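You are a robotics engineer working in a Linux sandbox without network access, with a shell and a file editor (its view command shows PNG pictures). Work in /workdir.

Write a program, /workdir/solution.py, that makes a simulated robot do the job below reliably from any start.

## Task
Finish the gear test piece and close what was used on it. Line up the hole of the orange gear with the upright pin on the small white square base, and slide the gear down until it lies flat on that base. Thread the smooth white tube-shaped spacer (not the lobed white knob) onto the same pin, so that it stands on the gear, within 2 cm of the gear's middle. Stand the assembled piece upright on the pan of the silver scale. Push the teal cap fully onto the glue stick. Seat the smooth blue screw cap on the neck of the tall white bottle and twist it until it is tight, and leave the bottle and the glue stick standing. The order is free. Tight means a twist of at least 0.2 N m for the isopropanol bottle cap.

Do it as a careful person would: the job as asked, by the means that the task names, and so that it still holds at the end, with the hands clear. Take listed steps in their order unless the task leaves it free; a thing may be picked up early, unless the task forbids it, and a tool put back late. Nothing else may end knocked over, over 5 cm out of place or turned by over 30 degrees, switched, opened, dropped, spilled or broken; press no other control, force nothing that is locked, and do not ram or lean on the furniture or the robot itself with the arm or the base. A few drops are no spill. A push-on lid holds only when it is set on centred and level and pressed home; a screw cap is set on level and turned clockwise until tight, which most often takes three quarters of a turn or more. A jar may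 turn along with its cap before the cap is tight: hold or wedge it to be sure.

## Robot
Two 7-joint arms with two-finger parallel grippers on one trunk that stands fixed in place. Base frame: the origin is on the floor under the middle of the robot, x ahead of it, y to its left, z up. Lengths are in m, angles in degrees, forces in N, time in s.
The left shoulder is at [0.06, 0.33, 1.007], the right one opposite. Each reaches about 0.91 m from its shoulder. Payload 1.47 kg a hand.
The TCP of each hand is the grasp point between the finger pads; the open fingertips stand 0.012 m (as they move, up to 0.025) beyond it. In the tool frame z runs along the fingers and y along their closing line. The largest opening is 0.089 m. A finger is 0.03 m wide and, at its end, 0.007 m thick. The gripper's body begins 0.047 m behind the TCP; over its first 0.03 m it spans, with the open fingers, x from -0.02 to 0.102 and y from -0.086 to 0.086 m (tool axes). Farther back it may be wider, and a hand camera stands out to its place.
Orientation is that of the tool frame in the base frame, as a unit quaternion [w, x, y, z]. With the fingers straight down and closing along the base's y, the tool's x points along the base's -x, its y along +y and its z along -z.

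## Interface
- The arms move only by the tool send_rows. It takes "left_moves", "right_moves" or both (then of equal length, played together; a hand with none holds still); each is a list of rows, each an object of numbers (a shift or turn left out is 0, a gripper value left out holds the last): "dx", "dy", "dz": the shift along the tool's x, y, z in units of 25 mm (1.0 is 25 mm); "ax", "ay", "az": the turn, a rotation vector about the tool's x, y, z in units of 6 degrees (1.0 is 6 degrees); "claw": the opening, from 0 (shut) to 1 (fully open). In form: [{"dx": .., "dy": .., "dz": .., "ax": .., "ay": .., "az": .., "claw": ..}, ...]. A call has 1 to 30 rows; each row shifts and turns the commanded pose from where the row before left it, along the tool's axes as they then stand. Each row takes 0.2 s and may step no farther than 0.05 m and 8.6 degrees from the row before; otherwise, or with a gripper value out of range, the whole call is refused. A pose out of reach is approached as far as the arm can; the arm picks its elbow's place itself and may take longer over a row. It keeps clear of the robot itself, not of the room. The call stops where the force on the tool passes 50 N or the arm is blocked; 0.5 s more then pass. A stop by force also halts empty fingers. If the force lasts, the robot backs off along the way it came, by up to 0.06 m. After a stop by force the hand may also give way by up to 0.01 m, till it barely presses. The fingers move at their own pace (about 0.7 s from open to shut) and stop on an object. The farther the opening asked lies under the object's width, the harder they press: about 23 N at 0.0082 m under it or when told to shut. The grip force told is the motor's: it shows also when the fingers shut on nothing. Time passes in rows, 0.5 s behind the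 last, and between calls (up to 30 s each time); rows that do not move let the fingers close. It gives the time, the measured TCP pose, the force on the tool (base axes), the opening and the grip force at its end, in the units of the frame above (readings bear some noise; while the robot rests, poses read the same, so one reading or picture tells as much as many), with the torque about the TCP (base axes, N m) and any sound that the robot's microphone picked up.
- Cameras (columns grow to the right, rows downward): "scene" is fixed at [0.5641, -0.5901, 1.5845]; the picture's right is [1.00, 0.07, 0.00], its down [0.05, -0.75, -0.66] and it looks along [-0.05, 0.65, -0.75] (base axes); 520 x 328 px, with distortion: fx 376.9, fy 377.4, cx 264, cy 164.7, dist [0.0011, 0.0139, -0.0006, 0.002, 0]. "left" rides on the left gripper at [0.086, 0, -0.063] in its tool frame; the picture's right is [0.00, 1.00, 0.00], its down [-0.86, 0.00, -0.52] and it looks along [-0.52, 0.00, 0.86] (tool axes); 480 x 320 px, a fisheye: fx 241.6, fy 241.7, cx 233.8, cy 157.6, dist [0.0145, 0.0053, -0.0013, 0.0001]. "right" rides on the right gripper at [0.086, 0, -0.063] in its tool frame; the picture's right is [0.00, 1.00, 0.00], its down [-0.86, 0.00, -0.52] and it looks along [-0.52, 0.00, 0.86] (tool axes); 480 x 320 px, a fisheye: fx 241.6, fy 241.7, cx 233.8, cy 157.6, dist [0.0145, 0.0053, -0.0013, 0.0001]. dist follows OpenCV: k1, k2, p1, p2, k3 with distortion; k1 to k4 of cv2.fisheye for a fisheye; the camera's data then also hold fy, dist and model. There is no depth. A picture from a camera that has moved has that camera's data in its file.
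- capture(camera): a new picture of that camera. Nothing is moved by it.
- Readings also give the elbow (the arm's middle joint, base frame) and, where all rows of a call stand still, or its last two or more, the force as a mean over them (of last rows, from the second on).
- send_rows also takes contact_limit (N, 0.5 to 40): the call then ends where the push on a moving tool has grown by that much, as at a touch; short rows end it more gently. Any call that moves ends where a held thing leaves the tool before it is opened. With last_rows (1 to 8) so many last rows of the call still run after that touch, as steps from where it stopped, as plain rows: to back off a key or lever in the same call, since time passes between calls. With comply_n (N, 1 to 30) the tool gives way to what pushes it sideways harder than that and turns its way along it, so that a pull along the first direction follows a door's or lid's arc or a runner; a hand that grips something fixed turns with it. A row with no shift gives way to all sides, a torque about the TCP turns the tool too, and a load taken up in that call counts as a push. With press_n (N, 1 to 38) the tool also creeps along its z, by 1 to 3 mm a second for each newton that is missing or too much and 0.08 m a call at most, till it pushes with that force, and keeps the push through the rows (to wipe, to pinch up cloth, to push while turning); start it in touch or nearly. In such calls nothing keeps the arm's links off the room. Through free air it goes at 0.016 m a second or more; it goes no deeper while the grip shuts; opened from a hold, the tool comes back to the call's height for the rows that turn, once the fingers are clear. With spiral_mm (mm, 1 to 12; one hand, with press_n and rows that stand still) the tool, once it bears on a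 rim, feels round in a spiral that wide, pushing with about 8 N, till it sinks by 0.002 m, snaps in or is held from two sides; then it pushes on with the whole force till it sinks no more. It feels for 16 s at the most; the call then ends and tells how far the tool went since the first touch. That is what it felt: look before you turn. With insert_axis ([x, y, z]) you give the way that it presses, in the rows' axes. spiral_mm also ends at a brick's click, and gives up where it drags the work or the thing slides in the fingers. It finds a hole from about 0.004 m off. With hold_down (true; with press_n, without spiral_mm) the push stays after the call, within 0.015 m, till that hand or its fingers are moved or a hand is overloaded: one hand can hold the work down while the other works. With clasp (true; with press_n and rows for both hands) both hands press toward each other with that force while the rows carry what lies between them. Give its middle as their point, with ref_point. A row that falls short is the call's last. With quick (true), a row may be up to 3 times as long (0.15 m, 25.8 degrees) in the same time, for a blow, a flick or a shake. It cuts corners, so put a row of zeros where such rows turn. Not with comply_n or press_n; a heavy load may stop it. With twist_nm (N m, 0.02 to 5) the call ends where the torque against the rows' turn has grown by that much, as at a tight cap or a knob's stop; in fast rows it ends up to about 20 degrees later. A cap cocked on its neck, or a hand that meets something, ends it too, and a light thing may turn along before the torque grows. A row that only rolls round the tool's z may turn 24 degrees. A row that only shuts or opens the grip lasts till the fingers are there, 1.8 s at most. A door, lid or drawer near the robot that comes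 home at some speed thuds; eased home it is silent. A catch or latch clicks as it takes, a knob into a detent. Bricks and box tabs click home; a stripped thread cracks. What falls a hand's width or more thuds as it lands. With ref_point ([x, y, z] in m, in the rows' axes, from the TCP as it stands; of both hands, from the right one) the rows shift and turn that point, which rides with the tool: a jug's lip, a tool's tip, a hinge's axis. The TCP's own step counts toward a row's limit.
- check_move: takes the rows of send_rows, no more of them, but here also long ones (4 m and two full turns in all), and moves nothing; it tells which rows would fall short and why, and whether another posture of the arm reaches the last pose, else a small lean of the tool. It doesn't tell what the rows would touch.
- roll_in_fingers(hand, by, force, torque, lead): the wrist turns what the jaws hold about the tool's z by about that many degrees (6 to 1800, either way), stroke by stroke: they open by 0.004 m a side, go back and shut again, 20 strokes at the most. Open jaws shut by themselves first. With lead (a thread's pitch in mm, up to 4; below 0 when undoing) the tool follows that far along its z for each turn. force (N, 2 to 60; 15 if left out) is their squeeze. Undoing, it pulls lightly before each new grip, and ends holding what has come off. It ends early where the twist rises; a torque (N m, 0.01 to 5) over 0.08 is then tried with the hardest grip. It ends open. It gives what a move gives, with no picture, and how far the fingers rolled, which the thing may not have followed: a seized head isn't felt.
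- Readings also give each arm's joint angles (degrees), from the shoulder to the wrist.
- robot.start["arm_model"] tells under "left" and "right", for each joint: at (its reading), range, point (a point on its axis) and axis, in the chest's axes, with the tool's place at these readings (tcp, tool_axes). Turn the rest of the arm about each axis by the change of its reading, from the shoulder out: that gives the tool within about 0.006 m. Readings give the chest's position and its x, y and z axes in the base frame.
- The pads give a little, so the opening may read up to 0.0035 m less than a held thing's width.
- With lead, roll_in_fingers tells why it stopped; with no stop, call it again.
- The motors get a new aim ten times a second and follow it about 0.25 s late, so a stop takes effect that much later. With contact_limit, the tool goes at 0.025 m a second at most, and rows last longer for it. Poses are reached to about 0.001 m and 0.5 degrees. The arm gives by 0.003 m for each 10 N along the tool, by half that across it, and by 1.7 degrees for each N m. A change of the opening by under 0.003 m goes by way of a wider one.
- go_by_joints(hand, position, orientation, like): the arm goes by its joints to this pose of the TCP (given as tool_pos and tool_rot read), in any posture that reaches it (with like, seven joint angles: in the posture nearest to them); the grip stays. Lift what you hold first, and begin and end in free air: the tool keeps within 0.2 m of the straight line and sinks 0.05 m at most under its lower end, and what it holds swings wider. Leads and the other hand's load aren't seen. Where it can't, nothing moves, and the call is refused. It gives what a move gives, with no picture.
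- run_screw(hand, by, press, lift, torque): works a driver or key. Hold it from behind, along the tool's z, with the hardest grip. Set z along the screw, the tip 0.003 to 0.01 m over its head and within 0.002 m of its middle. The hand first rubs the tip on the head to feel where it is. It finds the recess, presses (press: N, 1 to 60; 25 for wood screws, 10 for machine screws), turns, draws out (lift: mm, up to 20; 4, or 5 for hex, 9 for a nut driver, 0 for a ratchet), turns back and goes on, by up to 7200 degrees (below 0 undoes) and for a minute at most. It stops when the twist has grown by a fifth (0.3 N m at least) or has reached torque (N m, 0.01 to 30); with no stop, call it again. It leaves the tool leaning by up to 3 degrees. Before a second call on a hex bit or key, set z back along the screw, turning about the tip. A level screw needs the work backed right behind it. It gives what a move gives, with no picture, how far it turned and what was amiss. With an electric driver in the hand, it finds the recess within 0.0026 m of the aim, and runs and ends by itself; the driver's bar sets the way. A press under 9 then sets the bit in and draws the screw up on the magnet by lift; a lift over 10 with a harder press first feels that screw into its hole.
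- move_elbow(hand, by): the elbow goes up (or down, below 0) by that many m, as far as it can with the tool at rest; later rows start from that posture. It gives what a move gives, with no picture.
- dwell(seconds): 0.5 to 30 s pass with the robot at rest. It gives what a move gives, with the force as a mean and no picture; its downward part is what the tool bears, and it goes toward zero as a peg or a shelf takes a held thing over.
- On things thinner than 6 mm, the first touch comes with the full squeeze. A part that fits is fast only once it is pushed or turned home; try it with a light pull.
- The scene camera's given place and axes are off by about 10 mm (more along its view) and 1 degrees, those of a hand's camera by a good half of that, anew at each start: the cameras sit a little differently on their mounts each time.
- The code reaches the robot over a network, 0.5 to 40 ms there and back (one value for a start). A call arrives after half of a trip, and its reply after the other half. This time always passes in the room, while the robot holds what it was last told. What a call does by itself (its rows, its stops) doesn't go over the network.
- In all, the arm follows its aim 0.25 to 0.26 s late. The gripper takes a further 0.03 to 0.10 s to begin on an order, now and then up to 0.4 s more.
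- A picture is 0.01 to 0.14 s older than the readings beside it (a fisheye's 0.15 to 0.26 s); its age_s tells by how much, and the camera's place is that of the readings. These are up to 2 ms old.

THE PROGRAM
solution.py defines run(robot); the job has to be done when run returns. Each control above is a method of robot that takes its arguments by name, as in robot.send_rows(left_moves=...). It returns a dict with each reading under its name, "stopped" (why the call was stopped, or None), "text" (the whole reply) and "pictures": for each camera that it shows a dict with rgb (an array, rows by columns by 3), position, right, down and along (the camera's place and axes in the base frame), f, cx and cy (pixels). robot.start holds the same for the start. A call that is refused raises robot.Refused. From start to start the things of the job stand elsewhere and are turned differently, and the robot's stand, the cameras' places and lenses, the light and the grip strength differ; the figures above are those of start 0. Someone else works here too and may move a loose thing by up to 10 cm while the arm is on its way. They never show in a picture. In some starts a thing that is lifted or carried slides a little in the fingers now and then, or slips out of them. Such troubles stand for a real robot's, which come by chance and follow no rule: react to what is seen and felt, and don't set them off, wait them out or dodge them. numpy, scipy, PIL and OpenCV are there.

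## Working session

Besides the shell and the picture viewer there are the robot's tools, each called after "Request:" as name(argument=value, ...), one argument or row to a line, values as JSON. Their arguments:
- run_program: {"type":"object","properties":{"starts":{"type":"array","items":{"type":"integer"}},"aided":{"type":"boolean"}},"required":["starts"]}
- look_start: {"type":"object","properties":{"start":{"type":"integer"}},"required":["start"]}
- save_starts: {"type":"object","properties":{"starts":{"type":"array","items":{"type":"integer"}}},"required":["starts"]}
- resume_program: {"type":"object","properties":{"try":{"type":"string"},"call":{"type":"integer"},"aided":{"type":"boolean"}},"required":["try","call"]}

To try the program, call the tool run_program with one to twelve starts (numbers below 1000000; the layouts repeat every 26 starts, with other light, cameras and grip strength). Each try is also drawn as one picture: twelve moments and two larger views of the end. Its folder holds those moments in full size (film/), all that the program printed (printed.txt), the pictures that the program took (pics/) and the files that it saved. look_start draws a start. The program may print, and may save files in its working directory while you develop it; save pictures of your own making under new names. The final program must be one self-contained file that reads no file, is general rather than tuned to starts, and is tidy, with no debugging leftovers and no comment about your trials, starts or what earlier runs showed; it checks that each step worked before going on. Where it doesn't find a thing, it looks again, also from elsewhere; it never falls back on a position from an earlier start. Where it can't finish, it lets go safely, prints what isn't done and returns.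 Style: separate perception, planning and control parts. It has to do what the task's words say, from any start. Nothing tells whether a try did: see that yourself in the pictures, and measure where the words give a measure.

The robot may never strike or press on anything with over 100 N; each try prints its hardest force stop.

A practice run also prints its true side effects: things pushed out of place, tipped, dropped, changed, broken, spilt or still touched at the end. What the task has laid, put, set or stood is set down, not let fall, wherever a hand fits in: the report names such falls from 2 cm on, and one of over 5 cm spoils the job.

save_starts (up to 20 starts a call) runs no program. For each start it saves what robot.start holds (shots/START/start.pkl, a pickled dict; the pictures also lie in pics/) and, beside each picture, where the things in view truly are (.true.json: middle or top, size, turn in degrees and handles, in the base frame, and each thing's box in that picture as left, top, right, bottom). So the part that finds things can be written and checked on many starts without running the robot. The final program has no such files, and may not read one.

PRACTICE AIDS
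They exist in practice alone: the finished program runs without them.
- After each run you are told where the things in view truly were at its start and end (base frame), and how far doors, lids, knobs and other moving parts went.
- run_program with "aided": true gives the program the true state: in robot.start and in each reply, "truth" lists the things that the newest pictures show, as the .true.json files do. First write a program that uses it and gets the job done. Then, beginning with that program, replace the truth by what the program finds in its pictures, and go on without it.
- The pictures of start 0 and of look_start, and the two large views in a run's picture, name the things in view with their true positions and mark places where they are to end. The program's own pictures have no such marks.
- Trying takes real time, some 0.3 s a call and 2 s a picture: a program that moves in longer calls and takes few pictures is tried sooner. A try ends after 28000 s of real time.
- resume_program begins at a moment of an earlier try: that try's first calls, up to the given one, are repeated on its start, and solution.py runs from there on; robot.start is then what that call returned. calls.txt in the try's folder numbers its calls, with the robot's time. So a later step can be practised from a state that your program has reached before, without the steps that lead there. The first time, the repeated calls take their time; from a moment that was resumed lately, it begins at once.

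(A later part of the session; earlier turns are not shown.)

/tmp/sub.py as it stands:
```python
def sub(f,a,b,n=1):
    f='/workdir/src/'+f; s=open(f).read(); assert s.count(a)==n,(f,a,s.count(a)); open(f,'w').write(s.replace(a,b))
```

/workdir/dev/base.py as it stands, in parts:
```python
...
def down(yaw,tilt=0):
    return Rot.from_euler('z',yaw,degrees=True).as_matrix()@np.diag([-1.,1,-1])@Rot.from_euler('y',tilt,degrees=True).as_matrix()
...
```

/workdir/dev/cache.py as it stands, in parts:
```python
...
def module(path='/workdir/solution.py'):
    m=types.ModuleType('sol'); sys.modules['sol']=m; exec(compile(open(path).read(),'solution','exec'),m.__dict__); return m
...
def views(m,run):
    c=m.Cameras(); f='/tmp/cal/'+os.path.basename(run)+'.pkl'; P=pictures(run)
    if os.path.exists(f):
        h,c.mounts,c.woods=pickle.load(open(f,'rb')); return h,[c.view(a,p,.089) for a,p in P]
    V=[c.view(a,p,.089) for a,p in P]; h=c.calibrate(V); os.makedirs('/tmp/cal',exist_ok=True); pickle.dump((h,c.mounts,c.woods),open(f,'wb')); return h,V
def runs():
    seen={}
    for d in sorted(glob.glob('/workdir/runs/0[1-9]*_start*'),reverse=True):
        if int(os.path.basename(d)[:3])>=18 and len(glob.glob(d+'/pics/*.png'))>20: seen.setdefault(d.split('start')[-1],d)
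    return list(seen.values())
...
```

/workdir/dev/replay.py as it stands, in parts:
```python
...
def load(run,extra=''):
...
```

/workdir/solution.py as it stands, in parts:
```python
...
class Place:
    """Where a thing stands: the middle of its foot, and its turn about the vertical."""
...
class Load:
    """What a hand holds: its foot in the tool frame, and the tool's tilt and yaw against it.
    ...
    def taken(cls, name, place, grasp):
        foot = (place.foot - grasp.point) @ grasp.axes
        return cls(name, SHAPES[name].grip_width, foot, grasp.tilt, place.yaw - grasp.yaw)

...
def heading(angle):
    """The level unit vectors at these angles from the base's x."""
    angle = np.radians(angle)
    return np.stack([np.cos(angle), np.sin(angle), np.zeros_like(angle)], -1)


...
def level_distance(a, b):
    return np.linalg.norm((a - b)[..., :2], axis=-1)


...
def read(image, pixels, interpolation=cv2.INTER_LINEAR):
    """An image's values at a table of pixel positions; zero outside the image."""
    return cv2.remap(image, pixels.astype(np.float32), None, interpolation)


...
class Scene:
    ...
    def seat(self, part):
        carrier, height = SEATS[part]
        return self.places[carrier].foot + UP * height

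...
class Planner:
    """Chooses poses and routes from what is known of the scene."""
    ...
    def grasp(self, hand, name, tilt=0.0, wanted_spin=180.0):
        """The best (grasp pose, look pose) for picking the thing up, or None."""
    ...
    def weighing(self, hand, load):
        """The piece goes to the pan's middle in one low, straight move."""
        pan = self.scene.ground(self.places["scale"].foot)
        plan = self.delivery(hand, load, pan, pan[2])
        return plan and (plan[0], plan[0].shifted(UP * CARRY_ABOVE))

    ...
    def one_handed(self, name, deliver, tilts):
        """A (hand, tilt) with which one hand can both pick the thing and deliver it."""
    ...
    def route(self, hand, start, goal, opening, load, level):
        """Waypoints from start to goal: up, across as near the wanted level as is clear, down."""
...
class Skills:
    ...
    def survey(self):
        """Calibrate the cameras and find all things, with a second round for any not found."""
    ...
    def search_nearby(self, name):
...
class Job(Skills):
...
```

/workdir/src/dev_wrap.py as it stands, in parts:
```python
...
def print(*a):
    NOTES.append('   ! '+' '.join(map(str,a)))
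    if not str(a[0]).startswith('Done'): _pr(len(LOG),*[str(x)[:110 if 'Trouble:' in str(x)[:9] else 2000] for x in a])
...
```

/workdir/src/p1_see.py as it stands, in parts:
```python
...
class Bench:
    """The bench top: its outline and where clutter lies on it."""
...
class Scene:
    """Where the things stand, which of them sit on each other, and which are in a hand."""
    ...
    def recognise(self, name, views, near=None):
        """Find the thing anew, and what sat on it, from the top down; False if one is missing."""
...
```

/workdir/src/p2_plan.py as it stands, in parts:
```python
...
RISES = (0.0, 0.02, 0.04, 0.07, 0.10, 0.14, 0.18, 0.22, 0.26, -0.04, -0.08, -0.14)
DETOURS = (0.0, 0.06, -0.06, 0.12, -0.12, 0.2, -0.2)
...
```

```bash
tail -8 /tmp/bash_jobs.1000/abe91310d213/stdout; cat /tmp/bash_jobs.1000/abe91310d213/stderr; cd /workdir; sed -n 140,420p src/p4_job.py
```

```text
        """See that the thing stands where it is thought to."""
        place, quality = self.scene.locate(name, self.view(hand))
        astray = level_distance(place.foot, self.scene.places[name].foot)
        if quality < FAIR_FIT or astray > tolerance:
            self.doubtful.add(name)
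            raise Trouble(f"the {name} is not where it should be")
85 [0.6 1.  1.4] [0.82 0.87 0.93]
85 [0.7 1.2 1.9] [0.8  0.89 0.93]
            self.arms.swing_to(hand, parking_pose(hand))

    def approach(self, hand, name, plan):
        """Go and look at the thing until it is where the plan expects; returns pose and view."""
        for _ in range(4):
            poses, expected = plan(), self.scene.places[name].foot
            if not poses:
                raise Trouble(f"the {hand} hand cannot get at the {name}")
            self.travel(hand, poses[1])
            view = self.observe(hand, name)
            if view is None:
                self.scene.refuted[name].append(expected)
                self.search(name)
            elif level_distance(self.scene.places[name].foot, expected) < 0.006:
                return poses[0], view
        raise Trouble(f"the {name} is not where it was seen")

    def confirm(self, hand, name):
        """Step back and see that the thing stands where it was put, by the top of its pile."""
        uppermost = self.scene.pile(name)[-1]
        below = fingertip_length(self.arms.opening(hand))
        look = look_pose(self.arms.pose(hand), self.scene.top(uppermost), below)
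        self.arms.play({hand: self.arms.rows(hand, [look])})
        self.expect(hand, uppermost, 0.008)

    # ---- picking up and putting down ----

    def descend(self, hand, pose, slack, beyond=0.0):
        """Feel down to the pose or so far beyond it; returns whether the hand touched there."""
        touched = self.arms.feel_towards(hand, pose.shifted(-UP * beyond))
        if touched and self.arms.height_over(hand, pose) > slack:
            self.planner.balked.append(pose)
            self.rise(hand, self.arms.pose(hand).point[2] + 0.02)
            raise Trouble(f"the {hand} hand met something on its way down")
        return touched

    def shut_on(self, hand, name, width):
        self.arms.set_opening(hand, BASE_GRIP if name == "axle" else 0.0)
        if not self.arms.holds(hand, width):
            self.arms.set_opening(hand, wide_opening(name))
            self.rise(hand, self.arms.pose(hand).point[2] + 0.05)
            raise Trouble(f"the fingers missed the {name}")

    def pick(self, hand, name, tilt=0.0, wanted_spin=180.0):
        self.park(other_hand(hand))
        self.arms.set_opening(hand, wide_opening(name))
        plan = partial(self.planner.grasp, hand, name, tilt, wanted_spin)
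        grasp, view = self.approach(hand, name, plan)
        if self.scene.is_upside_down(name, view):
            self.stand_up(Askew(name, self.scene.middle(name), 0.0, UPSIDE_DOWN))
        self.grip(hand, name, grasp)
        if name in SEATS:
            self.loads[hand] = measure_load(self.loads[hand], self.view(hand))

    def grip(self, hand, name, planned):
        """From the look pose, go down on the thing and shut the fingers on it."""
        arms, scene = self.arms, self.scene
        place, yaw = scene.places[name], planned.yaw
        if name == "axle":
            yaw += (place.yaw - yaw + 45) % 90 - 45
        grasp = grasp_pose(name, place.foot, yaw, planned.tilt).at_height(planned.point[2])
        hover = grasp.at_height(max(map(scene.top, scene.pile(name))) + 0.03)
        self.go(hand, [grasp.at_height(arms.pose(hand).point[2]), hover])
        self.expect(hand, name)
        if name == "axle":
            grasp = self.feel_for_ground(hand, grasp)
        else:
            self.descend(hand, grasp, 0.003)
        arms.settle(hand, grasp)
        self.shut_on(hand, name, SHAPES[name].grip_width)
        load = Load.taken(name, place, arms.pose(hand))
        self.loads[hand] = replace(load, foot=load.foot * [1, 0, 1])
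        scene.carried = set(scene.pile(name))

    def feel_for_ground(self, hand, grasp):
        """The grasp at which the shut fingertips just clear the ground beside the thin base."""
        swing = fingertip_length(BASE_SIDE) - fingertip_length(self.arms.opening(hand))
        touch = grasp.shifted(swing * grasp.axes[:, 2])
        self.go(hand, [grasp.shifted(UP * 0.012)])
        if not self.descend(hand, touch, 0.003, OVERSHOOT):
            raise Trouble("the fingers did not find the ground beside the axle")
        return grasp.shifted(UP * (self.arms.height_over(hand, touch) + 0.0005))

    def release(self, hand, foot):
        """Open the fingers, note where the load now stands and lift the hand clear of it."""
        load, pose = self.loads[hand], self.arms.pose(hand)
        self.arms.set_opening(hand, wide_opening(load.name))
        self.loads[hand], self.scene.carried = None, set()
        self.scene.move(load.name, Place(foot, load.place_at(pose).yaw))
        self.rise(hand, max(map(self.scene.top, self.scene.pile(load.name))) + 0.035)

    def ground_under_load(self, hand):
        return self.scene.ground(self.loads[hand].place_at(self.arms.pose(hand)).foot)

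    def set_down(self, hand, pose):
        """Lower the load until the ground bears it, let go, and see that it stands."""
        name = self.loads[hand].name
        self.go(hand, [pose.at_height(self.arms.pose(hand).point[2]), pose.shifted(UP * 0.012)])
        if not self.descend(hand, pose, 0.008, OVERSHOOT):
            raise Trouble(f"the {name} did not come down on the ground")
        self.release(hand, self.ground_under_load(hand))
        self.confirm(hand, name)

    def put_aside(self, hand, hands, above=CARRY_ABOVE):
        """Put the load down on the nearest roomy spot that these hands reach."""
        near = self.ground_under_load(hand)
        pose = self.planner.resting_pose(hand, self.loads[hand], near, hands)
        self.travel(hand, pose.shifted(UP * above))
        self.set_down(hand, pose)

    def unload(self):
        for hand in HANDS:
            if self.loads[hand]:
                self.put_aside(hand, [hand])

    def pinch(self, hand, name, grasp, width):
        """Take a part that does not stand as usual, by feel."""
        self.park(other_hand(hand))
        self.arms.set_opening(hand, wide_opening(name))
        self.travel(hand, grasp.shifted(UP * 0.05))
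        self.descend(hand, grasp, 0.005)
        self.arms.settle(hand, grasp.at_height(self.arms.pose(hand).point[2]))
        self.shut_on(hand, name, width)

    def stand_up(self, askew):
        """Turn a part that is askew by up to a quarter turn towards upright, on a free spot."""
        name = askew.name
        self.doubtful.add(name)
        self.scene.places[name] = Place(askew.middle - UP * SHAPES[name].height / 2)
        self.scene.confirmed[name] = self.scene.ground(askew.middle)
        self.unload()
        plan = self.planner.righting(askew)
        if not plan:
            self.make_room(name)
            raise Trouble(f"room had to be made at the {name}")
        hand, grasp, load = plan
        self.pinch(hand, name, grasp, load.width)
        self.loads[hand], self.scene.carried = load, {name}
        self.put_aside(hand, HANDS, 0.04)
        raise Trouble(f"the {name} had to be stood up")

    def draw_from_scale(self, middle):
        """Free a piece that leans on the scale or stands too near it, by its spacer's middle."""
        self.doubtful.add("axle")
        self.scene.move("axle", Place(self.scene.ground(middle)))
        self.unload()
        plan = self.planner.drag(middle)
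        if not plan:
            raise Trouble("no hand can get at the spacer")
        hand, grasp, end = plan
        self.pinch(hand, "spacer", grasp, SHAPES["spacer"].grip_width)
        self.arms.feel_towards(hand, end)
        self.arms.set_opening(hand, wide_opening("spacer"))
        self.rise(hand, grasp.point[2] + 0.05)
        raise Trouble("the piece had to be drawn away from the scale")

    def make_room(self, name, stuck=()):
        other = self.planner.hindrance(name, stuck)
        if not other:
            raise Trouble(f"no hand can get at the {name}")
        self.relocate(other, (*stuck, name))

    def relocate(self, name, stuck=()):
        """Move the thing to where both hands reach it, or else something that is in its way."""
        self.unload()
        places = self.scene.places
        choice = self.planner.one_handed(name, lambda hand, load: True, TILTS)
        if choice:
            self.pick(choice[0], name, choice[1])
            self.put_aside(choice[0], HANDS)
        elif (name == "axle" and self.scene.seated("spacer") and "scale" in places
              and 0.0 < self.scene.beside("scale", places["axle"].foot) < DRAG_GAP - 0.02):
            self.draw_from_scale(self.scene.middle("spacer"))
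        else:
            self.make_room(name, stuck)

    def fetch(self, name, deliver, tilts=(0.0,)):
        """Get the thing into a hand that can deliver it, moving it nearer first if need be."""
        for hand, load in self.loads.items():
            if load and load.name == name and name not in self.doubtful and deliver(hand, load):
                return hand
        self.unload()
        for _ in range(3):
            choice = self.planner.one_handed(name, deliver, tilts)
            if choice:
                self.pick(choice[0], name, choice[1])
                return choice[0]
            self.relocate(name)
        raise Trouble(f"no hand can deliver the {name}")

    def note_lost_loads(self):
        for hand, load in self.loads.items():
            if load and not self.holding(hand):
                self.doubtful.add(load.name)
                self.release(hand, self.ground_under_load(hand))


# --------------------------------------------------------------------------------------
# The job: every step is looked at beforehand, checked afterwards and tried again if need be
# --------------------------------------------------------------------------------------

ATTEMPTS = 12

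# A part that sticks is tried again along a spiral, which reaches this far from the aim.
PECKS = [share * heading(137.5 * count) for count, share in enumerate(np.linspace(0.0, 1.0, 15))]
PECK_REACH = {"gear": 0.004, "spacer": 0.004, "glue cap": 0.0022, "bottle cap": 0.0028}
SLIDE_PUSH, GLUE_CAP_PUSH = 5.0, 11.0
TIGHT_TWIST = 0.3
THREAD_START, FULL_SPIN = 100.0, 300.0


class Job(Skills):
    def __init__(self, robot):
        super().__init__(robot)
        self.holder = None

    # ---- putting a part on its carrier ----

    def bring_over_carrier(self, part, usable=lambda hand: True):
        """Fetch the part and line it up; returns the hand and the pose at which it will be home."""
        def deliver(hand, load):
            return self.planner.seating(hand, load) and usable(hand)

        carrier, nominal = SEATS[part][0], Load.taken(part, Place(UP), grasp_pose(part, UP, 0.0))
        if not any(deliver(hand, nominal) for hand in HANDS):
            self.relocate(carrier)
        hand = self.fetch(part, deliver)
        pose, view = self.approach(hand, carrier,
                                   lambda: self.planner.seating(hand, self.loads[hand]))
        self.loads[hand] = measure_load(self.loads[hand], view)
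        home = self.loads[hand].pose_for(self.scene.seat(part), pose.yaw)
        self.go(hand, [home.at_height(self.arms.pose(hand).point[2]), self.over_rim(part, home)])
        self.loads[hand] = measure_load(self.loads[hand], self.view(hand))
        return hand, self.loads[hand].pose_for(self.scene.seat(part), pose.yaw)

    @staticmethod
    def over_rim(part, home):
        carrier, height = SEATS[part]
        return home.shifted(UP * (SHAPES[carrier].height - height + 0.005))

    def lower_home(self, hand, home, slack):
        """Feel the load down its carrier, trying again close by wherever it sticks."""
        arms, part = self.arms, self.loads[hand].name
        for peck in PECKS:
            aim = home.shifted(PECK_REACH[part] * peck)
            arms.settle(hand, self.over_rim(part, aim))
            if not arms.feel_towards(hand, aim.shifted(-UP * OVERSHOOT)):
                self.doubtful.add(SEATS[part][0])
                raise Trouble(f"there is nothing under the {part}")
            inside = arms.height_over(hand, self.over_rim(part, home)) < -0.009
            if inside and arms.height_over(hand, home) > slack:
                arms.press(hand, SLIDE_PUSH)
            if not self.holding(hand):
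                raise Trouble(f"the {part} slipped from the fingers")
            if arms.height_over(hand, home) <= slack:
                return
            self.go(hand, [arms.pose(hand).at_height(self.over_rim(part, home).point[2])])
        self.unload()
        raise Trouble(f"the {part} does not go onto the {SEATS[part][0]}")

    def leave_seated(self, hand):
        part = self.loads[hand].name
        self.release(hand, self.scene.seat(part))
        self.confirm(hand, part)

    # ---- the test piece ----

    def finish_piece(self):
        scene = self.scene
        for part in ("gear", "spacer"):
            if not scene.seated(part):
                hand, home = self.bring_over_carrier(part)
                self.lower_home(hand, home, 0.0035)
                self.leave_seated(hand)
        off_middle = level_distance(scene.places["axle"].foot, scene.places["scale"].foot)
        if scene.carried or off_middle > 0.025:
            hand = self.fetch("axle", self.planner.weighing, TILTS)
            pose, _ = self.approach(hand, "scale",
                                    lambda: self.planner.weighing(hand, self.loads[hand]))
            self.set_down(hand, pose)
        for part in ("gear", "spacer"):
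```

```bash
cd /workdir; cat src/p2_plan.py
```

```text
# --------------------------------------------------------------------------------------
# Planning: reach, clearance, grasps, routes and free spots
# --------------------------------------------------------------------------------------

SHOULDERS = {"left": np.array([0.06, 0.33, 1.007]), "right": np.array([0.06, -0.33, 1.007])}
ARM_LENGTH, WRIST_LENGTH, WRIST_OFFSET = 0.649, 0.247, 0.076
SPIN_RANGE, FLAT_SPIN_RANGE = (35.0, 325.0), (75.0, 285.0)
TILTS = (0.0, 12.0, -12.0, 22.0, -22.0, 32.0)
RISES = (0.0, 0.02, 0.04, 0.07, 0.10, 0.14, 0.18, 0.22, 0.26, -0.04, -0.08, -0.14)
DETOURS = (0.0, 0.06, -0.06, 0.12, -0.12, 0.2, -0.2)
FINGER_PLAY = 0.018
HIGH_GRIP, DRAG_GAP = 0.007, 0.08
LOOK_BACK, LOOK_ABOVE, CARRY_ABOVE = 0.04, 0.035, 0.015
ELBOW_ROOM = dict.fromkeys(SHAPES, 0.07) | {"bottle": 0.15, "glue stick": 0.10, "axle": 0.08}
CLUTTER_HEIGHT = 0.038
SAFE_CLEARANCE, AMPLE_CLEARANCE = 0.006, 0.03
HOLD_HEIGHT, HOLD_TILT, HOLD_SHORT, HOLD_RUN_IN = 0.105, -65.0, 0.008, 0.07

# The tool's tilts at which a tumbled part is taken and put down. Laying it on its side takes a
# quarter turn; on the way to its foot it rocks the rest by itself.
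TURNS_TO_SIDE = ((-32.0, 58.0), (58.0, -32.0))
TURNS_TO_FOOT = ((-32.0, 45.0), (45.0, -32.0), (-22.0, 45.0), (32.0, -32.0), (-12.0, 58.0),
                 (0.0, 58.0))


def wide_opening(name):
    return min(SHAPES[name].grip_width + FINGER_PLAY, FULL_OPENING)


def box_points(*spans):
    ticks = [np.linspace(low, high, int(abs(high - low) / 0.02) + 2) for low, high in spans]
    return np.array(list(product(*ticks)))


@lru_cache
def hand_points(opening):
    """Points in the tool frame that fill the hand, its camera and the wrist."""
    jaw, tip, knuckle = opening / 2, fingertip_length(opening), 0.053 + 0.37 * opening
    finger = np.vstack([box_points((-0.016, 0.016), (jaw, jaw + 0.007), (tip - 0.012, tip)),
                        box_points((-0.016, 0.016), (jaw, jaw + 0.014), (-0.03, tip - 0.012)),
                        box_points((-0.018, 0.018), (jaw, knuckle), (-0.065, -0.038))])
    wrist = [(0.052, 0.165), (0.06, 0.19), *product((0.055, 0.11), (0.21, 0.25, 0.29))]
    rings = [circle(radius, 24) - UP * back for radius, back in wrist]
    return np.vstack([finger, finger * [1, -1, 1], *rings,
                      box_points((-0.022, 0.028), (-0.053, 0.053), (-0.07, -0.047)),
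                      box_points((-0.036, 0.036), (-0.05, 0.05), (-0.15, -0.09)),
                      box_points((-0.057, -0.04), (-0.017, 0.017), (-0.12, -0.075)),
                      box_points((0.045, 0.11), (-0.015, 0.015), (-0.11, -0.05))])


def azimuth(hand, point):
    away = point - SHOULDERS[hand]
    return np.degrees(np.arctan2(away[1], away[0]))


def spin(hand, pose):
    """The wrist's turn: 180 with the camera on the side away from the shoulder."""
    return (pose.yaw - azimuth(hand, pose.point)) % 360


def unwound(hand, pose):
    """The same pose with the yaw counted so that no turn crosses the wrist's stop."""
    return replace(pose, yaw=azimuth(hand, pose.point) + spin(hand, pose))


def spare_reach(hand, pose):
    """How much farther the arm could stretch, or fold, at this pose."""
    along = pose.axes[:, 2]
    inward = SHOULDERS[hand] - (pose.point - WRIST_LENGTH * along)
    stretch = np.linalg.norm(inward - WRIST_OFFSET * unit(inward - (inward @ along) * along))
    return min(ARM_LENGTH - stretch, stretch - 0.13)


def reaches(hand, pose, spare):
    """A nearly flat hand must keep its wrist out and spin less, or the elbow folds or drops."""
    wrist, flat = pose.point - WRIST_LENGTH * pose.axes[:, 2], pose.tilt > max(TILTS)
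    if flat and level_distance(wrist, SHOULDERS[hand]) < 0.36:
        return False
    low, high = FLAT_SPIN_RANGE if flat else SPIN_RANGE
    return low <= spin(hand, pose) <= high and spare_reach(hand, pose) > spare


def parking_pose(hand):
    side = 1 if hand == "left" else -1
    return Pose(SHOULDERS[hand] + [0.25, side * 0.22, 0.10], 180.0)


def survey_poses(hand, ahead):
    """Views all over the hand's half of the bench, turned and tilted for the calibration."""
    side = 1 if hand == "left" else -1
    tour = ((0.44, 0.18, 1.07, 40, 0), (0.46, 0.36, 1.03, 90, 0), (0.50, 0.16, 1.03, 120, 10),
            (0.40, 0.20, 1.07, 170, 15), (0.52, 0.15, 1.05, 175, 30), (0.44, 0.38, 1.05, 200, 20),
            (0.45, 0.22, 1.03, 265, 0))
    return [Pose(np.array([x + ahead, side * y, z]), side * yaw, tilt)
            for x, y, z, yaw, tilt in tour]


def grasp_pose(name, foot, yaw, tilt=0.0):
    """The pose at which the shut fingers hold the thing, clear of what it stands on."""
    shape, lean = SHAPES[name], np.sin(np.radians(tilt))
    tip = foot + UP * (shape.grip_above + 0.016 * abs(lean)) - 0.02 * lean * heading(yaw)
    pose = Pose(tip, yaw, tilt)
    return pose.shifted(-fingertip_length(shape.grip_width) * pose.axes[:, 2])


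def turning_pose(askew, yaw, tilt, end_tilt):
    """The deepest grasp on a tumbled part: the fingertips just clear the ground at the first
    tilt, and come down on it just ahead of the part at the second."""
    pose = Pose(askew.middle, yaw, tilt)
    ups = np.array([pose.axes[2], replace(pose, tilt=end_tilt).axes[2]])
    gaps = (0.002, 0.002 if end_tilt == tilt else -0.003)
    depths = askew.height_after(np.array([0.0, end_tilt - tilt])) - gaps
    tip = np.linalg.lstsq(ups, 0.016 * np.abs(ups[:, 0]) - depths, rcond=1e-6)[0]
    length = fingertip_length(SHAPES[askew.name].grip_width)
    return pose.shifted(pose.axes @ tip - length * pose.axes[:, 2])


def righting_grasps(askew):
    """Sets of like grasps on a part that is askew, each with the tilt at which to put it down.

    The last ones do not turn the part, and only get it to a roomier spot.
    """
    ends = askew.yaw + np.array([0.0, 180.0])
    if askew.lean < LYING_LEAN:
        foot = askew.middle - UP * (SHAPES[askew.name].height / 2 - HIGH_GRIP)
        for skew, tilt in product((0, 30, -30, 60, -60, 90), TILTS):
            yield [grasp_pose(askew.name, foot, yaw + skew, tilt) for yaw in ends], tilt
        return
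    turns = TURNS_TO_SIDE if askew.lean == UPSIDE_DOWN else TURNS_TO_FOOT
    for tilt, end_tilt in (*turns, *zip(TILTS, TILTS)):
        if askew.lean == UPSIDE_DOWN:
            yaws = np.arange(0.0, 360.0, 20.0)
        elif askew.name == "spacer" or tilt == end_tilt:
            yaws = ends
        else:
            yaws = ends[1:] if end_tilt > tilt else ends[:1]
        yield [turning_pose(askew, yaw, tilt, end_tilt) for yaw in yaws], end_tilt
    for tilt in TILTS:
        yield [turning_pose(askew, yaw, tilt, tilt) for yaw in ends + 90.0], tilt


def look_pose(pose, top, below):
    """A pose over and behind this one that clears a top by what hangs below the TCP."""
    return pose.at_height(top + LOOK_ABOVE + below).shifted(LOOK_BACK * heading(pose.yaw))


def search_poses(hand, point):
    """Poses that look from three sides at the bench under this point, as near as is in reach."""
    inward = unit((SHOULDERS[hand] - point) * [1, 1, 0])
    for turn in (180.0, 100.0, 260.0):
        yaw = azimuth(hand, point) + turn
        pose = Pose(point - 0.05 * heading(yaw), yaw)
        nearer = (pose.shifted(shift * inward) for shift in np.arange(0.0, 0.5, 0.02))
        yield next((pose for pose in nearer if reaches(hand, pose, 0.02)), parking_pose(hand))


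def nearest_first(point):
    return sorted(HANDS, key=lambda hand: level_distance(point, SHOULDERS[hand]))


class Planner:
    """Chooses poses and routes from what is known of the scene."""

    def __init__(self, scene):
        self.scene, self.places = scene, scene.places
        self.balked = []

    def balks(self, pose):
        """How often the hand has met something on its way down to poses like this one."""
        return sum(ramp(abs(pose.axes[:, 1] @ other.axes[:, 1]), 0.5, 1.0)
                   * ramp(pose.axes[:, 2] @ other.axes[:, 2], 0.0, 1.0)
                   for other in self.balked if level_distance(pose.point, other.point) < 0.04)

    def room(self, points, ignore=()):
        """Each point's distance from the things; nearness to clutter only counts as a drawback."""
        scene = self.scene
        over_clutter = points[..., 2] - scene.height - CLUTTER_HEIGHT
        room = np.maximum(scene.bench.clutter_distance(points), over_clutter).clip(SAFE_CLEARANCE)
        for name in self.places.keys() - scene.carried - set(ignore):
            room = np.minimum(room, scene.distance(name, points))
        return room

    def clearance(self, poses, opening, load=None, ignore=()):
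        points = hand_points(round(opening, 3))
        if load:
            points = np.vstack([points, load.points])
        cloud = np.concatenate([pose.point + points @ pose.axes.T for pose in poses])
        return min(self.room(cloud, ignore).min(), AMPLE_CLEARANCE)

    def lifted_clear(self, pose, load):
        """The pose, raised as far as it takes to keep well away from everything."""
        higher = [pose.shifted(UP * rise) for rise in np.arange(0.0, 0.16, 0.02)]
        return max(higher, key=lambda pose: self.clearance([pose], FULL_OPENING, load))

    def best(self, hand, options, name, ignore, wanted_spin=180.0):
        """Of (work pose, look pose) pairs, the one in reach with the most room, or None."""
        rated, spare = [], 0.004 if self.scene.carried else 0.008
        for work, look in options:
            above = work.at_height(look.point[2])
            if not all(reaches(hand, pose, spare) for pose in (work, above, look)):
                continue
            poses = (work, work.towards(above, 0.5), above, look)
            room = self.clearance(poses, wide_opening(name), ignore=ignore)
            if room >= SAFE_CLEARANCE:
                drawback = 4e-5 * abs(spin(hand, work) - wanted_spin) + 0.06 * self.balks(work)
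                rated.append((room - drawback, work, look))
        return max(rated, key=lambda option: option[0])[1:] if rated else None

    def underneath(self, foot):
        return ["scale"] if self.scene.ground(foot)[2] > self.scene.height else []

    def grasp(self, hand, name, tilt=0.0, wanted_spin=180.0):
        """The best (grasp pose, look pose) for picking the thing up, or None."""
        place, pile = self.places[name], self.scene.pile(name)
        yaws = place.yaw + np.arange(0, 360, 90.0 if name == "axle" else 10.0)
        top, below = max(map(self.scene.top, pile)), fingertip_length(wide_opening(name))
        ignore = pile + self.underneath(place.foot)
        for lift in (0.0, HIGH_GRIP) if name == "spacer" else (0.0,):
            grasps = [grasp_pose(name, place.foot + UP * lift, yaw, tilt) for yaw in yaws]
            options = [(grasp, look_pose(grasp, top, below)) for grasp in grasps]
            if plan := self.best(hand, options, name, ignore, wanted_spin):
                return plan
        return None

    def righting(self, askew):
        """The (hand, grasp, load) for setting a part that is askew nearer upright, or None."""
        ignore = [askew.name, *self.underneath(askew.middle)]
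        ways = [(hand, *way) for hand in nearest_first(askew.middle)
                for way in righting_grasps(askew)]
        for hand, grasps, end_tilt in sorted(ways, key=lambda way: min(map(self.balks, way[1]))):
            options = [(grasp, grasp.shifted(UP * 0.05)) for grasp in grasps]
            if plan := self.best(hand, options, askew.name, ignore):
                grasp = plan[0]
                up = replace(grasp, tilt=end_tilt).axes[2]
                middle = (askew.middle - grasp.point) @ grasp.axes
                foot = middle - askew.height_after(end_tilt - grasp.tilt) * up
                return hand, grasp, Load(askew.name, askew.width_in(grasp), foot, end_tilt)
        return None

    def delivery(self, hand, load, foot, top, ignore=()):
        """The best (pose, look pose) for bringing the load's foot to this point, or None."""
        poses = [load.pose_for(foot, yaw) for yaw in np.arange(0, 360, 10.0)]
        options = [(pose, look_pose(pose, top, load.below)) for pose in poses]
        return self.best(hand, options, load.name,
                         [*ignore, *self.scene.pile(load.name), *self.underneath(foot)])

    def seating(self, hand, load):
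        scene, carrier = self.scene, SEATS[load.name][0]
        return self.delivery(hand, load, scene.seat(load.name), scene.top(carrier),
                             ignore=scene.pile(carrier))

    def weighing(self, hand, load):
        """The piece goes to the pan's middle in one low, straight move."""
        pan = self.scene.ground(self.places["scale"].foot)
        plan = self.delivery(hand, load, pan, pan[2])
        return plan and (plan[0], plan[0].shifted(UP * CARRY_ABOVE))

    def drag(self, middle):
        """The (hand, grasp, end) for drawing the piece from the scale by its spacer, or None."""
        scene, pile = self.scene, self.scene.pile("axle")
        foot = middle - UP * (0.0125 - HIGH_GRIP)
        outward = scene.away_from_scale(foot)
        yaw = np.degrees(np.arctan2(outward[1], outward[0]))
        gap = max(DRAG_GAP - scene.beside("scale", foot), 0.02)
        base = scene.ground(foot) + circle(SHAPES["axle"].radius)
        shifts = [gap / np.cos(np.radians(swing)) * heading(yaw + swing)
                  for swing in (0, 25, -25, 45, -45)]
        rooms = [min(self.room(base + shift, pile + ["scale"]).min(), 0.02) for shift in shifts]
        shift = shifts[np.argmax(rooms - 0.02 * np.array(shifts)[:, 0])]
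        for hand, skew, tilt in product(nearest_first(foot), (0, 30, -30), TILTS):
            grasps = [grasp_pose("spacer", foot, yaw + skew + turn, tilt) for turn in (0, 180)]
            options = [(grasp, grasp.shifted(shift + UP * 0.05)) for grasp in grasps]
            if plan := self.best(hand, options, "spacer", pile):
                return hand, plan[0], plan[0].shifted(shift)
        return None

    def one_handed(self, name, deliver, tilts):
        """A (hand, tilt) with which one hand can both pick the thing and deliver it."""
        place = self.places[name]
        for tilt, hand in product(tilts, nearest_first(place.foot)):
            plan = self.grasp(hand, name, tilt)
            if plan and deliver(hand, Load.taken(name, place, plan[0])):
                return hand, tilt
        return None

    def crowding(self, name, spots):
        """For each other movable pile, by its bottom: how much too near it is to these spots."""
        others = {self.scene.pile(other)[0] for other in self.places}
        return {other: np.maximum(max(ELBOW_ROOM[name], ELBOW_ROOM[other])
                                  - level_distance(spots, self.places[other].foot), 0.0)
                for other in others - {"scale", *self.scene.pile(name)}}

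    def hindrance(self, name, stuck):
        """The pile that crowds the thing most and is not stuck itself, or None."""
        crowding = self.crowding(name, self.places[name].foot)
        too_near = [other for other in crowding.keys() - set(stuck) if crowding[other] > 0]
        return max(too_near, key=crowding.get, default=None)

    def holds(self, hand):
        """Side grasps on the bottle's body as (pose, run-in pose), the roomiest first."""
        foot, rated = self.places["bottle"].foot, []
        for swing in (30, 45, 60, 75, 90, -30, -45, -60, -75, -90):
            yaw = azimuth(hand, foot) + swing
            hold = Pose(foot + UP * HOLD_HEIGHT - HOLD_SHORT * heading(yaw), yaw, HOLD_TILT)
            run_in = hold.shifted(-HOLD_RUN_IN * heading(yaw))
            room = self.clearance((hold, run_in), FULL_OPENING, ignore=self.scene.pile("bottle"))
            behind = hold.point - 0.3 * heading(yaw)
            crowding = max(0.0, 0.4 - level_distance(behind, SHOULDERS[other_hand(hand)]))
            if spare_reach(hand, hold) > 0.004 and room >= SAFE_CLEARANCE:
                rated.append((room - 2e-4 * abs(abs(swing) - 45) - 0.2 * crowding, hold, run_in))
        return [option[1:] for option in sorted(rated, key=lambda option: -option[0])]

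    def free_spots(self, name, near, hands):
        """The free spots that these hands reach with ease; roomy ones near a point come first."""
        shape, own = SHAPES[name], self.scene.pile(name)
        spots = self.scene.bench.spots(shape.radius + 0.03)
        spots = spots[self.room(spots, own) > shape.radius + 0.025]
        spots = spots[self.room(spots + UP * 0.07, own + ["scale"]) >= AMPLE_CLEARANCE]
        for pose in self.balked:
            spots = spots[level_distance(spots, pose.point) > 0.05]
        overs = [Pose(spot + UP * (shape.height + 0.05), 0.0) for spot in spots]
        spots = spots[[all(spare_reach(hand, over) > 0.035 for hand in hands) for over in overs]]
        drawbacks = level_distance(spots, near) + 5 * sum(self.crowding(name, spots).values())
        return spots[np.argsort(drawbacks)]

    def resting_pose(self, hand, load, near, hands):
        """The pose that puts the load on a free spot near a point."""
        spots = self.free_spots(load.name, near, hands)
        while len(spots):
            spot = spots[0]
            if plan := self.delivery(hand, load, spot, spot[2]):
                return plan[0]
            spots = spots[level_distance(spots, spot) > 0.025]
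        raise Trouble(f"there is no room to put the {load.name} down")

    def route(self, hand, start, goal, opening, load, level):
        """Waypoints from start to goal: up, across as near the wanted level as is clear, down."""
        start, goal = unwound(hand, start), unwound(hand, goal)
        aside = np.cross(UP, unit((goal.point - start.point) * [1, 1, 0]))
        options = sorted(product(RISES, DETOURS), key=lambda pair: 3 * abs(pair[0]) + abs(pair[1]))
        best = (-np.inf, [goal])
        for rise, detour in options:
            first = start.at_height(max(level + rise, start.point[2]))
            last = goal.at_height(max(level + rise, goal.point[2]))
            via = first.towards(last, 0.5).shifted(detour * aside)
            if min(spare_reach(hand, pose) for pose in (first, via, last)) < 0.002:
                continue
            if detour and not self.scene.bench.is_under(via.point):
                continue
            count = int(max(np.linalg.norm(first.point - via.point) / 0.015,
                            abs(via.yaw - first.yaw) / 8)) + 2
            poses = [a.towards(b, share) for a, b in ((first, via), (via, last))
                     for share in np.linspace(0, 1, count)]
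            room = self.clearance(poses, opening, load)
            if room > best[0]:
                best = (room, [first, via, last, goal])
            if room >= 0.012:
                break
        return best[1]
```

```bash
cd /workdir; sed -n 420,620p src/p4_job.py; cat /tmp/inj2.py; cat dev/build.sh
```

```text
        for part in ("gear", "spacer"):
            if not scene.seated(part):
                raise Trouble(f"the {part} has come off the pin")

    # ---- the glue stick ----

    def take_seated(self, part, hands, wanted_spin=180.0):
        for hand in hands:
            if self.planner.grasp(hand, part, 0.0, wanted_spin):
                self.pick(hand, part, 0.0, wanted_spin)
                return hand
        raise Trouble(f"no hand can get at the {part}")

    def cap_glue_stick(self):
        arms = self.arms
        if self.scene.seated("glue cap"):
            hand = self.take_seated("glue cap", self.nearest_hands("glue stick"))
            home = arms.pose(hand)
        else:
            hand, home = self.bring_over_carrier("glue cap")
            self.lower_home(hand, home, 0.005)
        arms.press(hand, SLIDE_PUSH)
        snapped = arms.press(hand, GLUE_CAP_PUSH) or arms.press(hand, 1.6 * GLUE_CAP_PUSH)
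        if not snapped and arms.height_over(hand, home) > 0.002:
            raise Trouble("the glue cap did not go home")
        self.leave_seated(hand)

    # ---- the bottle ----

    def hold_bottle(self, hand):
        """Take the bottle's body from the side, while the other hand's camera watches its cap."""
        arms = self.arms
        arms.set_opening(hand, FULL_OPENING)
        for hold, run_in in self.planner.holds(hand):
            above = run_in.shifted(-0.03 * heading(hold.yaw)).at_height(hold.point[2] + 0.08)
            route = [above.at_height(above.point[2] + 0.05), above, run_in]
            if arms.can_follow(hand, route + [hold]):
                break
        else:
            raise Trouble("no hand can hold the bottle")
        self.holder = (hand, route[::-1])
        arms.move({hand: route})
        self.expect(other_hand(hand), "bottle cap")
        touched = arms.feel_towards(hand, hold)
        if touched and level_distance(arms.pose(hand).point, hold.point) > 0.004:
            raise Trouble("the fingers met the bottle")
        arms.set_opening(hand, 0.0)
        if not arms.holds(hand, 2 * SHAPES["bottle"].radius):
            raise Trouble("the fingers missed the bottle")

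    def free_bottle(self):
        if self.holder:
            (hand, route), self.holder = self.holder, None
            self.arms.set_opening(hand, FULL_OPENING)
            self.arms.move({hand: route + [parking_pose(hand)]}, 0.025)

    def turn_cap(self, hand, angle):
        """Turn clockwise about the bottle's axis, pressing lightly; returns whether it got hard."""
        start, axis = self.arms.pose(hand), self.scene.places["bottle"].foot
        angle = min(angle, spin(hand, start) - SPIN_RANGE[0])
        route = [Pose(axis + yaw_turn(-turn) @ (start.point - axis), start.yaw - turn)
                 for turn in np.arange(7.0, angle, 7.0)]
        return bool(route and self.arms.play({hand: self.arms.rows(hand, route)},
                                             press_n=SLIDE_PUSH, twist_nm=TIGHT_TWIST))

    def bears_twist(self, hand):
        """Wind on a little at a time; returns whether the cap holds well over the twist asked."""
        for _ in range(8):
            self.arms.wind(hand, 0.5)
            if self.arms.twist(hand) > TIGHT_TWIST:
                return True
        return False

    def cap_bottle(self):
        def usable(hand):
            return self.planner.holds(other_hand(hand))

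        def plan(hand):
            return self.planner.grasp(hand, "bottle cap", 0.0, FULL_SPIN)

        if not self.scene.seated("bottle cap"):
            hand, home = self.bring_over_carrier("bottle cap", usable)
            self.lower_home(hand, home, 0.005)
            self.turn_cap(hand, THREAD_START)
            self.leave_seated(hand)
        hands = [hand for hand in self.nearest_hands("bottle") if plan(hand) and usable(hand)]
        if not hands:
            self.relocate("bottle")
            raise Trouble("the bottle had to be moved to be held")
        hand = hands[0]
        self.park(other_hand(hand))
        self.arms.set_opening(hand, wide_opening("bottle cap"))
        for _ in range(4):
            if not self.holder:
                self.approach(hand, "bottle cap", lambda: plan(hand))
                self.hold_bottle(other_hand(hand))
            self.grip(hand, "bottle cap", self.approach(hand, "bottle cap", lambda: plan(hand))[0])
            tight = self.turn_cap(hand, 360.0) and self.bears_twist(hand)
            self.release(hand, self.scene.seat("bottle cap"))
            if tight:
                self.free_bottle()
                return self.confirm(hand, "bottle cap")
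        raise Trouble("the bottle cap does not get tight")

    # ---- the whole ----

    def recover(self):
        """Let go of what stands by itself, and take note of anything that has been lost."""
        for hand, load in self.loads.items():
            if load and self.scene.seated(load.name):
                self.release(hand, self.scene.seat(load.name))
        self.free_bottle()
        self.note_lost_loads()
        self.untangle()

    def attempt(self, step, things):
        """Try a step until it works; after repeated trouble all its things are sought anew."""
        for count in range(ATTEMPTS):
            try:
                self.recover()
                if count and count % 3 == 0:
                    self.doubtful |= set(things)
                for name in things:
                    if name in self.doubtful and name not in self.scene.carried:
                        self.search(name)
                step()
                return True
            except Trouble as trouble:
                print(f"Trouble: {trouble}")
        return False

    def withdraw(self):
        """Put down whatever is still held and take both hands out of the way."""
        for action in (self.recover, self.unload, *(partial(self.park, hand) for hand in HANDS)):
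            try:
                action()
            except Trouble as trouble:
                print(f"Trouble: {trouble}")

    def run(self):
        steps = (("the test piece, assembled and on the scale", self.finish_piece,
                  ("scale", "axle", "gear", "spacer")),
                 ("the cap on the glue stick", self.cap_glue_stick, ("glue cap", "glue stick")),
                 ("the cap tight on the bottle", self.cap_bottle, ("bottle cap", "bottle")))
        try:
            self.survey()
        except Trouble as trouble:
            print(f"Nothing is done, as the bench could not be surveyed: {trouble}")
            return
        for title, step, things in steps:
            print(f"{'Done' if self.attempt(step, things) else 'Not done'}: {title}")
        self.withdraw()


def run(robot):
    Job(robot).run()

# ---- development only: let the spacer go in awkward places, to practise the recovery
_go=Skills.go; _n=[]
def _go2(self,hand,route):
    load=self.loads[hand]
    if load and load.name=='spacer' and len(route)>2 and len(_n)<2 and _sys._getframe(2).f_code.co_name=='approach':
        _n.append(1); rng=np.random.default_rng(int(self.start['pictures']['left']['rgb'].sum())+len(_n))
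        _go(self,hand,route); goal=route[-1]; axle=self.scene.places['axle'].foot
        p=load.pose_for(axle+rng.uniform(.022,.052)*heading(rng.uniform(0,360))+UP*.05,goal.yaw); _go(self,hand,[p.at_height(goal.point[2]),p])
        self.arms.set_opening(hand,.05); self.arms.call('dwell',seconds=2); self.rise(hand,.86); self.view(hand); t=TRUE['spacer']
        note('DROP',((t['centre']-axle)*1e3).round(),t.get('tilt'),loud=True); raise Trouble('-')
    _go(self,hand,route)
Skills.go=_go2
_att=Job.attempt
Job.attempt=lambda s,step,things: _att(s,step,things) if 'spacer' in things else True
#!/bin/sh
cd /workdir/src
if [ "$1" = final ]; then cat p0_head.py p1_see.py p2_plan.py p3_ctrl.py p4_job.py > ../solution.py
else cat p0_head.py p1_see.py p2_plan.py p3_ctrl.py p4_job.py dev_wrap.py > ../solution.py; fi
python -c "import ast;ast.parse(open('/workdir/solution.py').read())"; python -m pyflakes ../solution.py 2>/dev/null; wc -l ../solution.py
```

```bash
cd /workdir; cat > dev/scenes.py <<'E'
from cache import *
m=module()
os.makedirs('/tmp/scn',exist_ok=True)
seen={}
for d in runs():
    if os.path.exists('/tmp/cal/'+os.path.basename(d)+'.pkl'): seen.setdefault(int(d.split('start')[-1])%26,d)
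for k in sorted(seen)[int(sys.argv[1])::2]:
    h,V=views(m,seen[k]); S=m.Scene(h)
    miss=[n for n in sorted(m.SHAPES,key=lambda n:n!='scale') if not S.recognise(n,V)]
    S.bench=m.Bench(S,V); pickle.dump(S,open(f'/tmp/scn/{k}.pkl','wb'))
    if miss: print(k,miss)
E
cd dev; time (OMP_NUM_THREADS=1 python scenes.py 0 & OMP_NUM_THREADS=1 python scenes.py 1; wait); ls /tmp/scn | wc -l; sed -n 1,200p ../src/p0_head.py
```

```text
26
"""Finish the gear test piece, stand it on the scale, cap the glue stick and the bottle.

Perception finds the things in the hand cameras' pictures, planning chooses hands, grasps
and routes, control moves the arms, and the job strings the checked steps together.
Lengths are in m, angles in degrees, forces in N.
"""
from dataclasses import dataclass, replace
from functools import cached_property, lru_cache, partial
from itertools import combinations, product

import cv2
import numpy as np
from scipy import ndimage
from scipy.optimize import least_squares
from scipy.spatial.transform import Rotation

# --------------------------------------------------------------------------------------
# Common ground: the things of the job and a little geometry
# --------------------------------------------------------------------------------------

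HANDS = ("left", "right")
UP = np.array([0.0, 0.0, 1.0])
NOMINAL_BENCH_HEIGHT = 0.76
FULL_OPENING = 0.089


@dataclass(frozen=True)
class Shape:
    """A thing's size, and how wide it is and how far above its foot the fingers take it."""
    radius: float
    height: float
    grip_width: float = 0.0
    grip_above: float = 0.0


SHAPES = {
    "gear": Shape(0.027, 0.016, 0.053, 0.003),
    "spacer": Shape(0.015, 0.025, 0.030, 0.006),
    "axle": Shape(0.042, 0.045, 0.060, 0.0012),
    "glue cap": Shape(0.0125, 0.028, 0.025, 0.008),
    "glue stick": Shape(0.0125, 0.087, 0.025, 0.040),
    "bottle cap": Shape(0.017, 0.016, 0.034, 0.003),
    "bottle": Shape(0.035, 0.183, 0.029, 0.168),
    "scale": Shape(0.139, 0.018),
}
BASE_SIDE, BASE_HEIGHT = 0.060, 0.007
SCALE_SIDES, SCALE_CORNER = (0.22, 0.17), 0.025
RECTANGLES = {"axle": (BASE_SIDE, BASE_SIDE), "scale": SCALE_SIDES}
PIECE, CAPS = ("axle", "gear", "spacer"), ("glue cap", "bottle cap")

# Each part's carrier, and the height of the part's foot over the carrier's when it is home.
SEATS = {
    "gear": ("axle", BASE_HEIGHT),
    "spacer": ("axle", BASE_HEIGHT + SHAPES["gear"].height),
    "glue cap": ("glue stick", 0.068),
    "bottle cap": ("bottle", 0.172),
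}

# How a part may come to rest after a slip, as its lean and the height of its middle: loose,
# or, for the spacer, on the pin while the piece leans on the scale's rim.
LOOSE_ATTITUDES = {
    "spacer": ((90.0, 0.015), (72.0, 0.019), (45.0, 0.0195), (30.0, 0.018), (15.0, 0.016),
               (0.0, 0.0355)),
    "glue cap": ((90.0, 0.0125),),
    "bottle cap": ((90.0, 0.017),),
}
PINNED_ATTITUDES = {"spacer": ((15.0, 0.043), (23.0, 0.046), (31.0, 0.048))}
LYING_LEAN, UPSIDE_DOWN = 60.0, 180.0


class Trouble(Exception):
    """A step did not go as planned and may be tried again."""


@dataclass(frozen=True)
class Place:
    """Where a thing stands: the middle of its foot, and its turn about the vertical."""
    foot: np.ndarray
    yaw: float = 0.0


@dataclass(frozen=True)
class Askew:
    """A part out of its upright stand: its middle, and whither and how far its top leans."""
    name: str
    middle: np.ndarray
    yaw: float
    lean: float

    def height_after(self, turn):
        """How high its middle is over its lowest point once it is turned so far towards upright."""
        shape, lean = SHAPES[self.name], np.radians(self.lean - abs(turn))
        return shape.radius * abs(np.sin(lean)) + shape.height / 2 * abs(np.cos(lean))

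    def width_in(self, grasp):
        """How far apart it keeps the jaws; they meet its ends if it lies along their line."""
        along = abs(grasp.axes[:, 1] @ heading(self.yaw)) * np.sin(np.radians(self.lean))
        return SHAPES[self.name].height if along > 0.8 else SHAPES[self.name].grip_width


@dataclass(frozen=True)
class Pose:
    """A tool pose with level jaws: fingers down, turned by yaw, tilted towards the camera."""
    point: np.ndarray
    yaw: float
    tilt: float = 0.0

    @cached_property
    def axes(self):
        return Rotation.from_euler("ZY", [self.yaw, 180.0 + self.tilt], degrees=True).as_matrix()

    def shifted(self, shift):
        return replace(self, point=self.point + shift)

    def at_height(self, height):
        return self.shifted(UP * (height - self.point[2]))

    def towards(self, other, share):
        return Pose(self.point + share * (other.point - self.point),
                    self.yaw + share * (other.yaw - self.yaw),
                    self.tilt + share * (other.tilt - self.tilt))


@dataclass(frozen=True)
class Load:
    """What a hand holds: its foot in the tool frame, and the tool's tilt and yaw against it.

    Where the camera first saw the foot is kept too, so that a later slide can be told.
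    """
    name: str
    width: float
    foot: np.ndarray
    tilt: float = 0.0
    turn: float = 0.0
    seen: np.ndarray = None

    @classmethod
    def taken(cls, name, place, grasp):
        foot = (place.foot - grasp.point) @ grasp.axes
        return cls(name, SHAPES[name].grip_width, foot, grasp.tilt, place.yaw - grasp.yaw)

    def pose_for(self, foot, yaw):
        pose = Pose(foot, yaw, self.tilt)
        return pose.shifted(-pose.axes @ self.foot)

    def place_at(self, pose):
        return Place(pose.point + pose.axes @ self.foot, pose.yaw + self.turn)

    @property
    def below(self):
        return self.pose_for(np.zeros(3), 0.0).point[2]

    @property
    def points(self):
        return self.foot + circle(SHAPES[self.name].radius, 12) @ Pose(UP, 0.0, self.tilt).axes


def unit(vectors):
    return vectors / np.maximum(np.linalg.norm(vectors, axis=-1, keepdims=True), 1e-12)


def heading(angle):
    """The level unit vectors at these angles from the base's x."""
    angle = np.radians(angle)
    return np.stack([np.cos(angle), np.sin(angle), np.zeros_like(angle)], -1)


def circle(radius, count=36):
    return radius * heading(np.arange(count) * 360.0 / count)


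def yaw_turn(yaw):
    return Rotation.from_euler("z", yaw, degrees=True).as_matrix()


def level_distance(a, b):
    return np.linalg.norm((a - b)[..., :2], axis=-1)


def other_hand(hand):
    return HANDS[1 - HANDS.index(hand)]


def fingertip_length(opening):
    """How far the fingertips stand beyond the TCP; they swing forward as they shut."""
    return np.sqrt(0.055 ** 2 - (opening / 2 - 0.009) ** 2) - 0.0298


real	2m41.074s
user	5m9.688s
sys	0m1.545s
```

```bash
cd /workdir/dev; cat > routes.py <<'E'
from cache import *
import copy,time
src=open('/workdir/solution.py').read()
def mod(s):
    open('/tmp/_m.py','w').write(s); return module('/tmp/_m.py')
for label,s in (('w3',src),('w10',src.replace('3 * abs(pair[0])','(12 if load else 3) * abs(pair[0])'))):
    m=mod(s); out=[]; t0=time.time()
    for k in range(26):
        S=pickle.load(open(f'/tmp/scn/{k}.pkl','rb')); P=m.Planner(S)
        for p in('gear','spacer'): S.places[p]=m.Place(S.seat(p))
        c=P.one_handed('axle',P.weighing,m.TILTS)
        if not c: out.append(f'{k}:reloc'); continue
        g=P.grasp(c[0],'axle',c[1])[0]; L=m.Load.taken('axle',S.places['axle'],g); S.carried=set(m.PIECE)
        goal=P.weighing(c[0],L)[1]; r=P.route(c[0],g,goal,.06,L,goal.point[2])
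        ln=sum(m.level_distance(a.point,b.point) for a,b in zip([g]+r,r))
        out.append(f'{k}:{(r[1].point[2]-goal.point[2])*100:.0f}/{ln*100:.0f}')
    print(label,' '.join(out),round(time.time()-t0))
E
OMP_NUM_THREADS=1 python routes.py
```

```text
w3 0:0/17 1:0/18 2:0/30 3:4/56 4:reloc 5:7/43 6:0/41 7:0/37 8:0/31 9:0/16 10:0/22 11:2/48 12:0/23 13:0/35 14:0/24 15:0/22 16:reloc 17:0/39 18:0/16 19:0/24 20:0/47 21:reloc 22:0/21 23:0/19 24:0/24 25:0/28 2
w10 0:0/17 1:0/18 2:0/30 3:4/56 4:reloc 5:2/59 6:0/41 7:0/37 8:0/31 9:0/16 10:0/22 11:2/48 12:0/23 13:0/35 14:0/24 15:0/22 16:reloc 17:0/39 18:0/16 19:0/24 20:0/47 21:reloc 22:0/21 23:0/19 24:0/24 25:0/28 2
```

```bash
cd /workdir; python - <<'E'
import sys; sys.path.insert(0,'/tmp')
from sub import sub
sub('p2_plan.py','''        """Waypoints from start to goal: up, across as near the wanted level as is clear, down."""
''','''        """Waypoints from start to goal: up, across as near the wanted level as is clear, down.

        The piece would topple if it slipped from high up, so it goes round things if it can.
        """
''')
sub('p2_plan.py','''        options = sorted(product(RISES, DETOURS), key=lambda pair: 3 * abs(pair[0]) + abs(pair[1]))
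''','''        effort = (12 if load and load.name == "axle" else 3, 1)
        options = sorted(product(RISES, DETOURS), key=lambda pair: np.abs(pair) @ effort)
''')
E
cat > /tmp/inj3.py <<'E'

# ---- development only: seek every thing from a wrong place
def _run3(self):
    self.survey(); rng=np.random.default_rng(int(self.start['pictures']['left']['rgb'].sum()))
    out=[]
    for name in ('bottle','bottle','glue stick','axle','gear','spacer','glue cap','bottle cap','scale'):
        true=self.scene.places[name]
        self.scene.places[name]=Place(true.foot+rng.uniform(.07,.10)*heading(rng.uniform(0,360)),true.yaw); self.scene.confirmed.pop(name,None)
        try: ok=self.search_nearby(name)
        except Trouble as t: ok=str(t)
        out.append(f"{name}:{ok if ok is not True else ''}{level_distance(self.scene.places[name].foot,true.foot)*1e3:.0f}")
        self.scene.places[name]=true
    print(' '.join(out))
Job.run=_run3
E
dev/build.sh final; cat /tmp/inj3.py >> solution.py
```

```text
1982 ../solution.py
```

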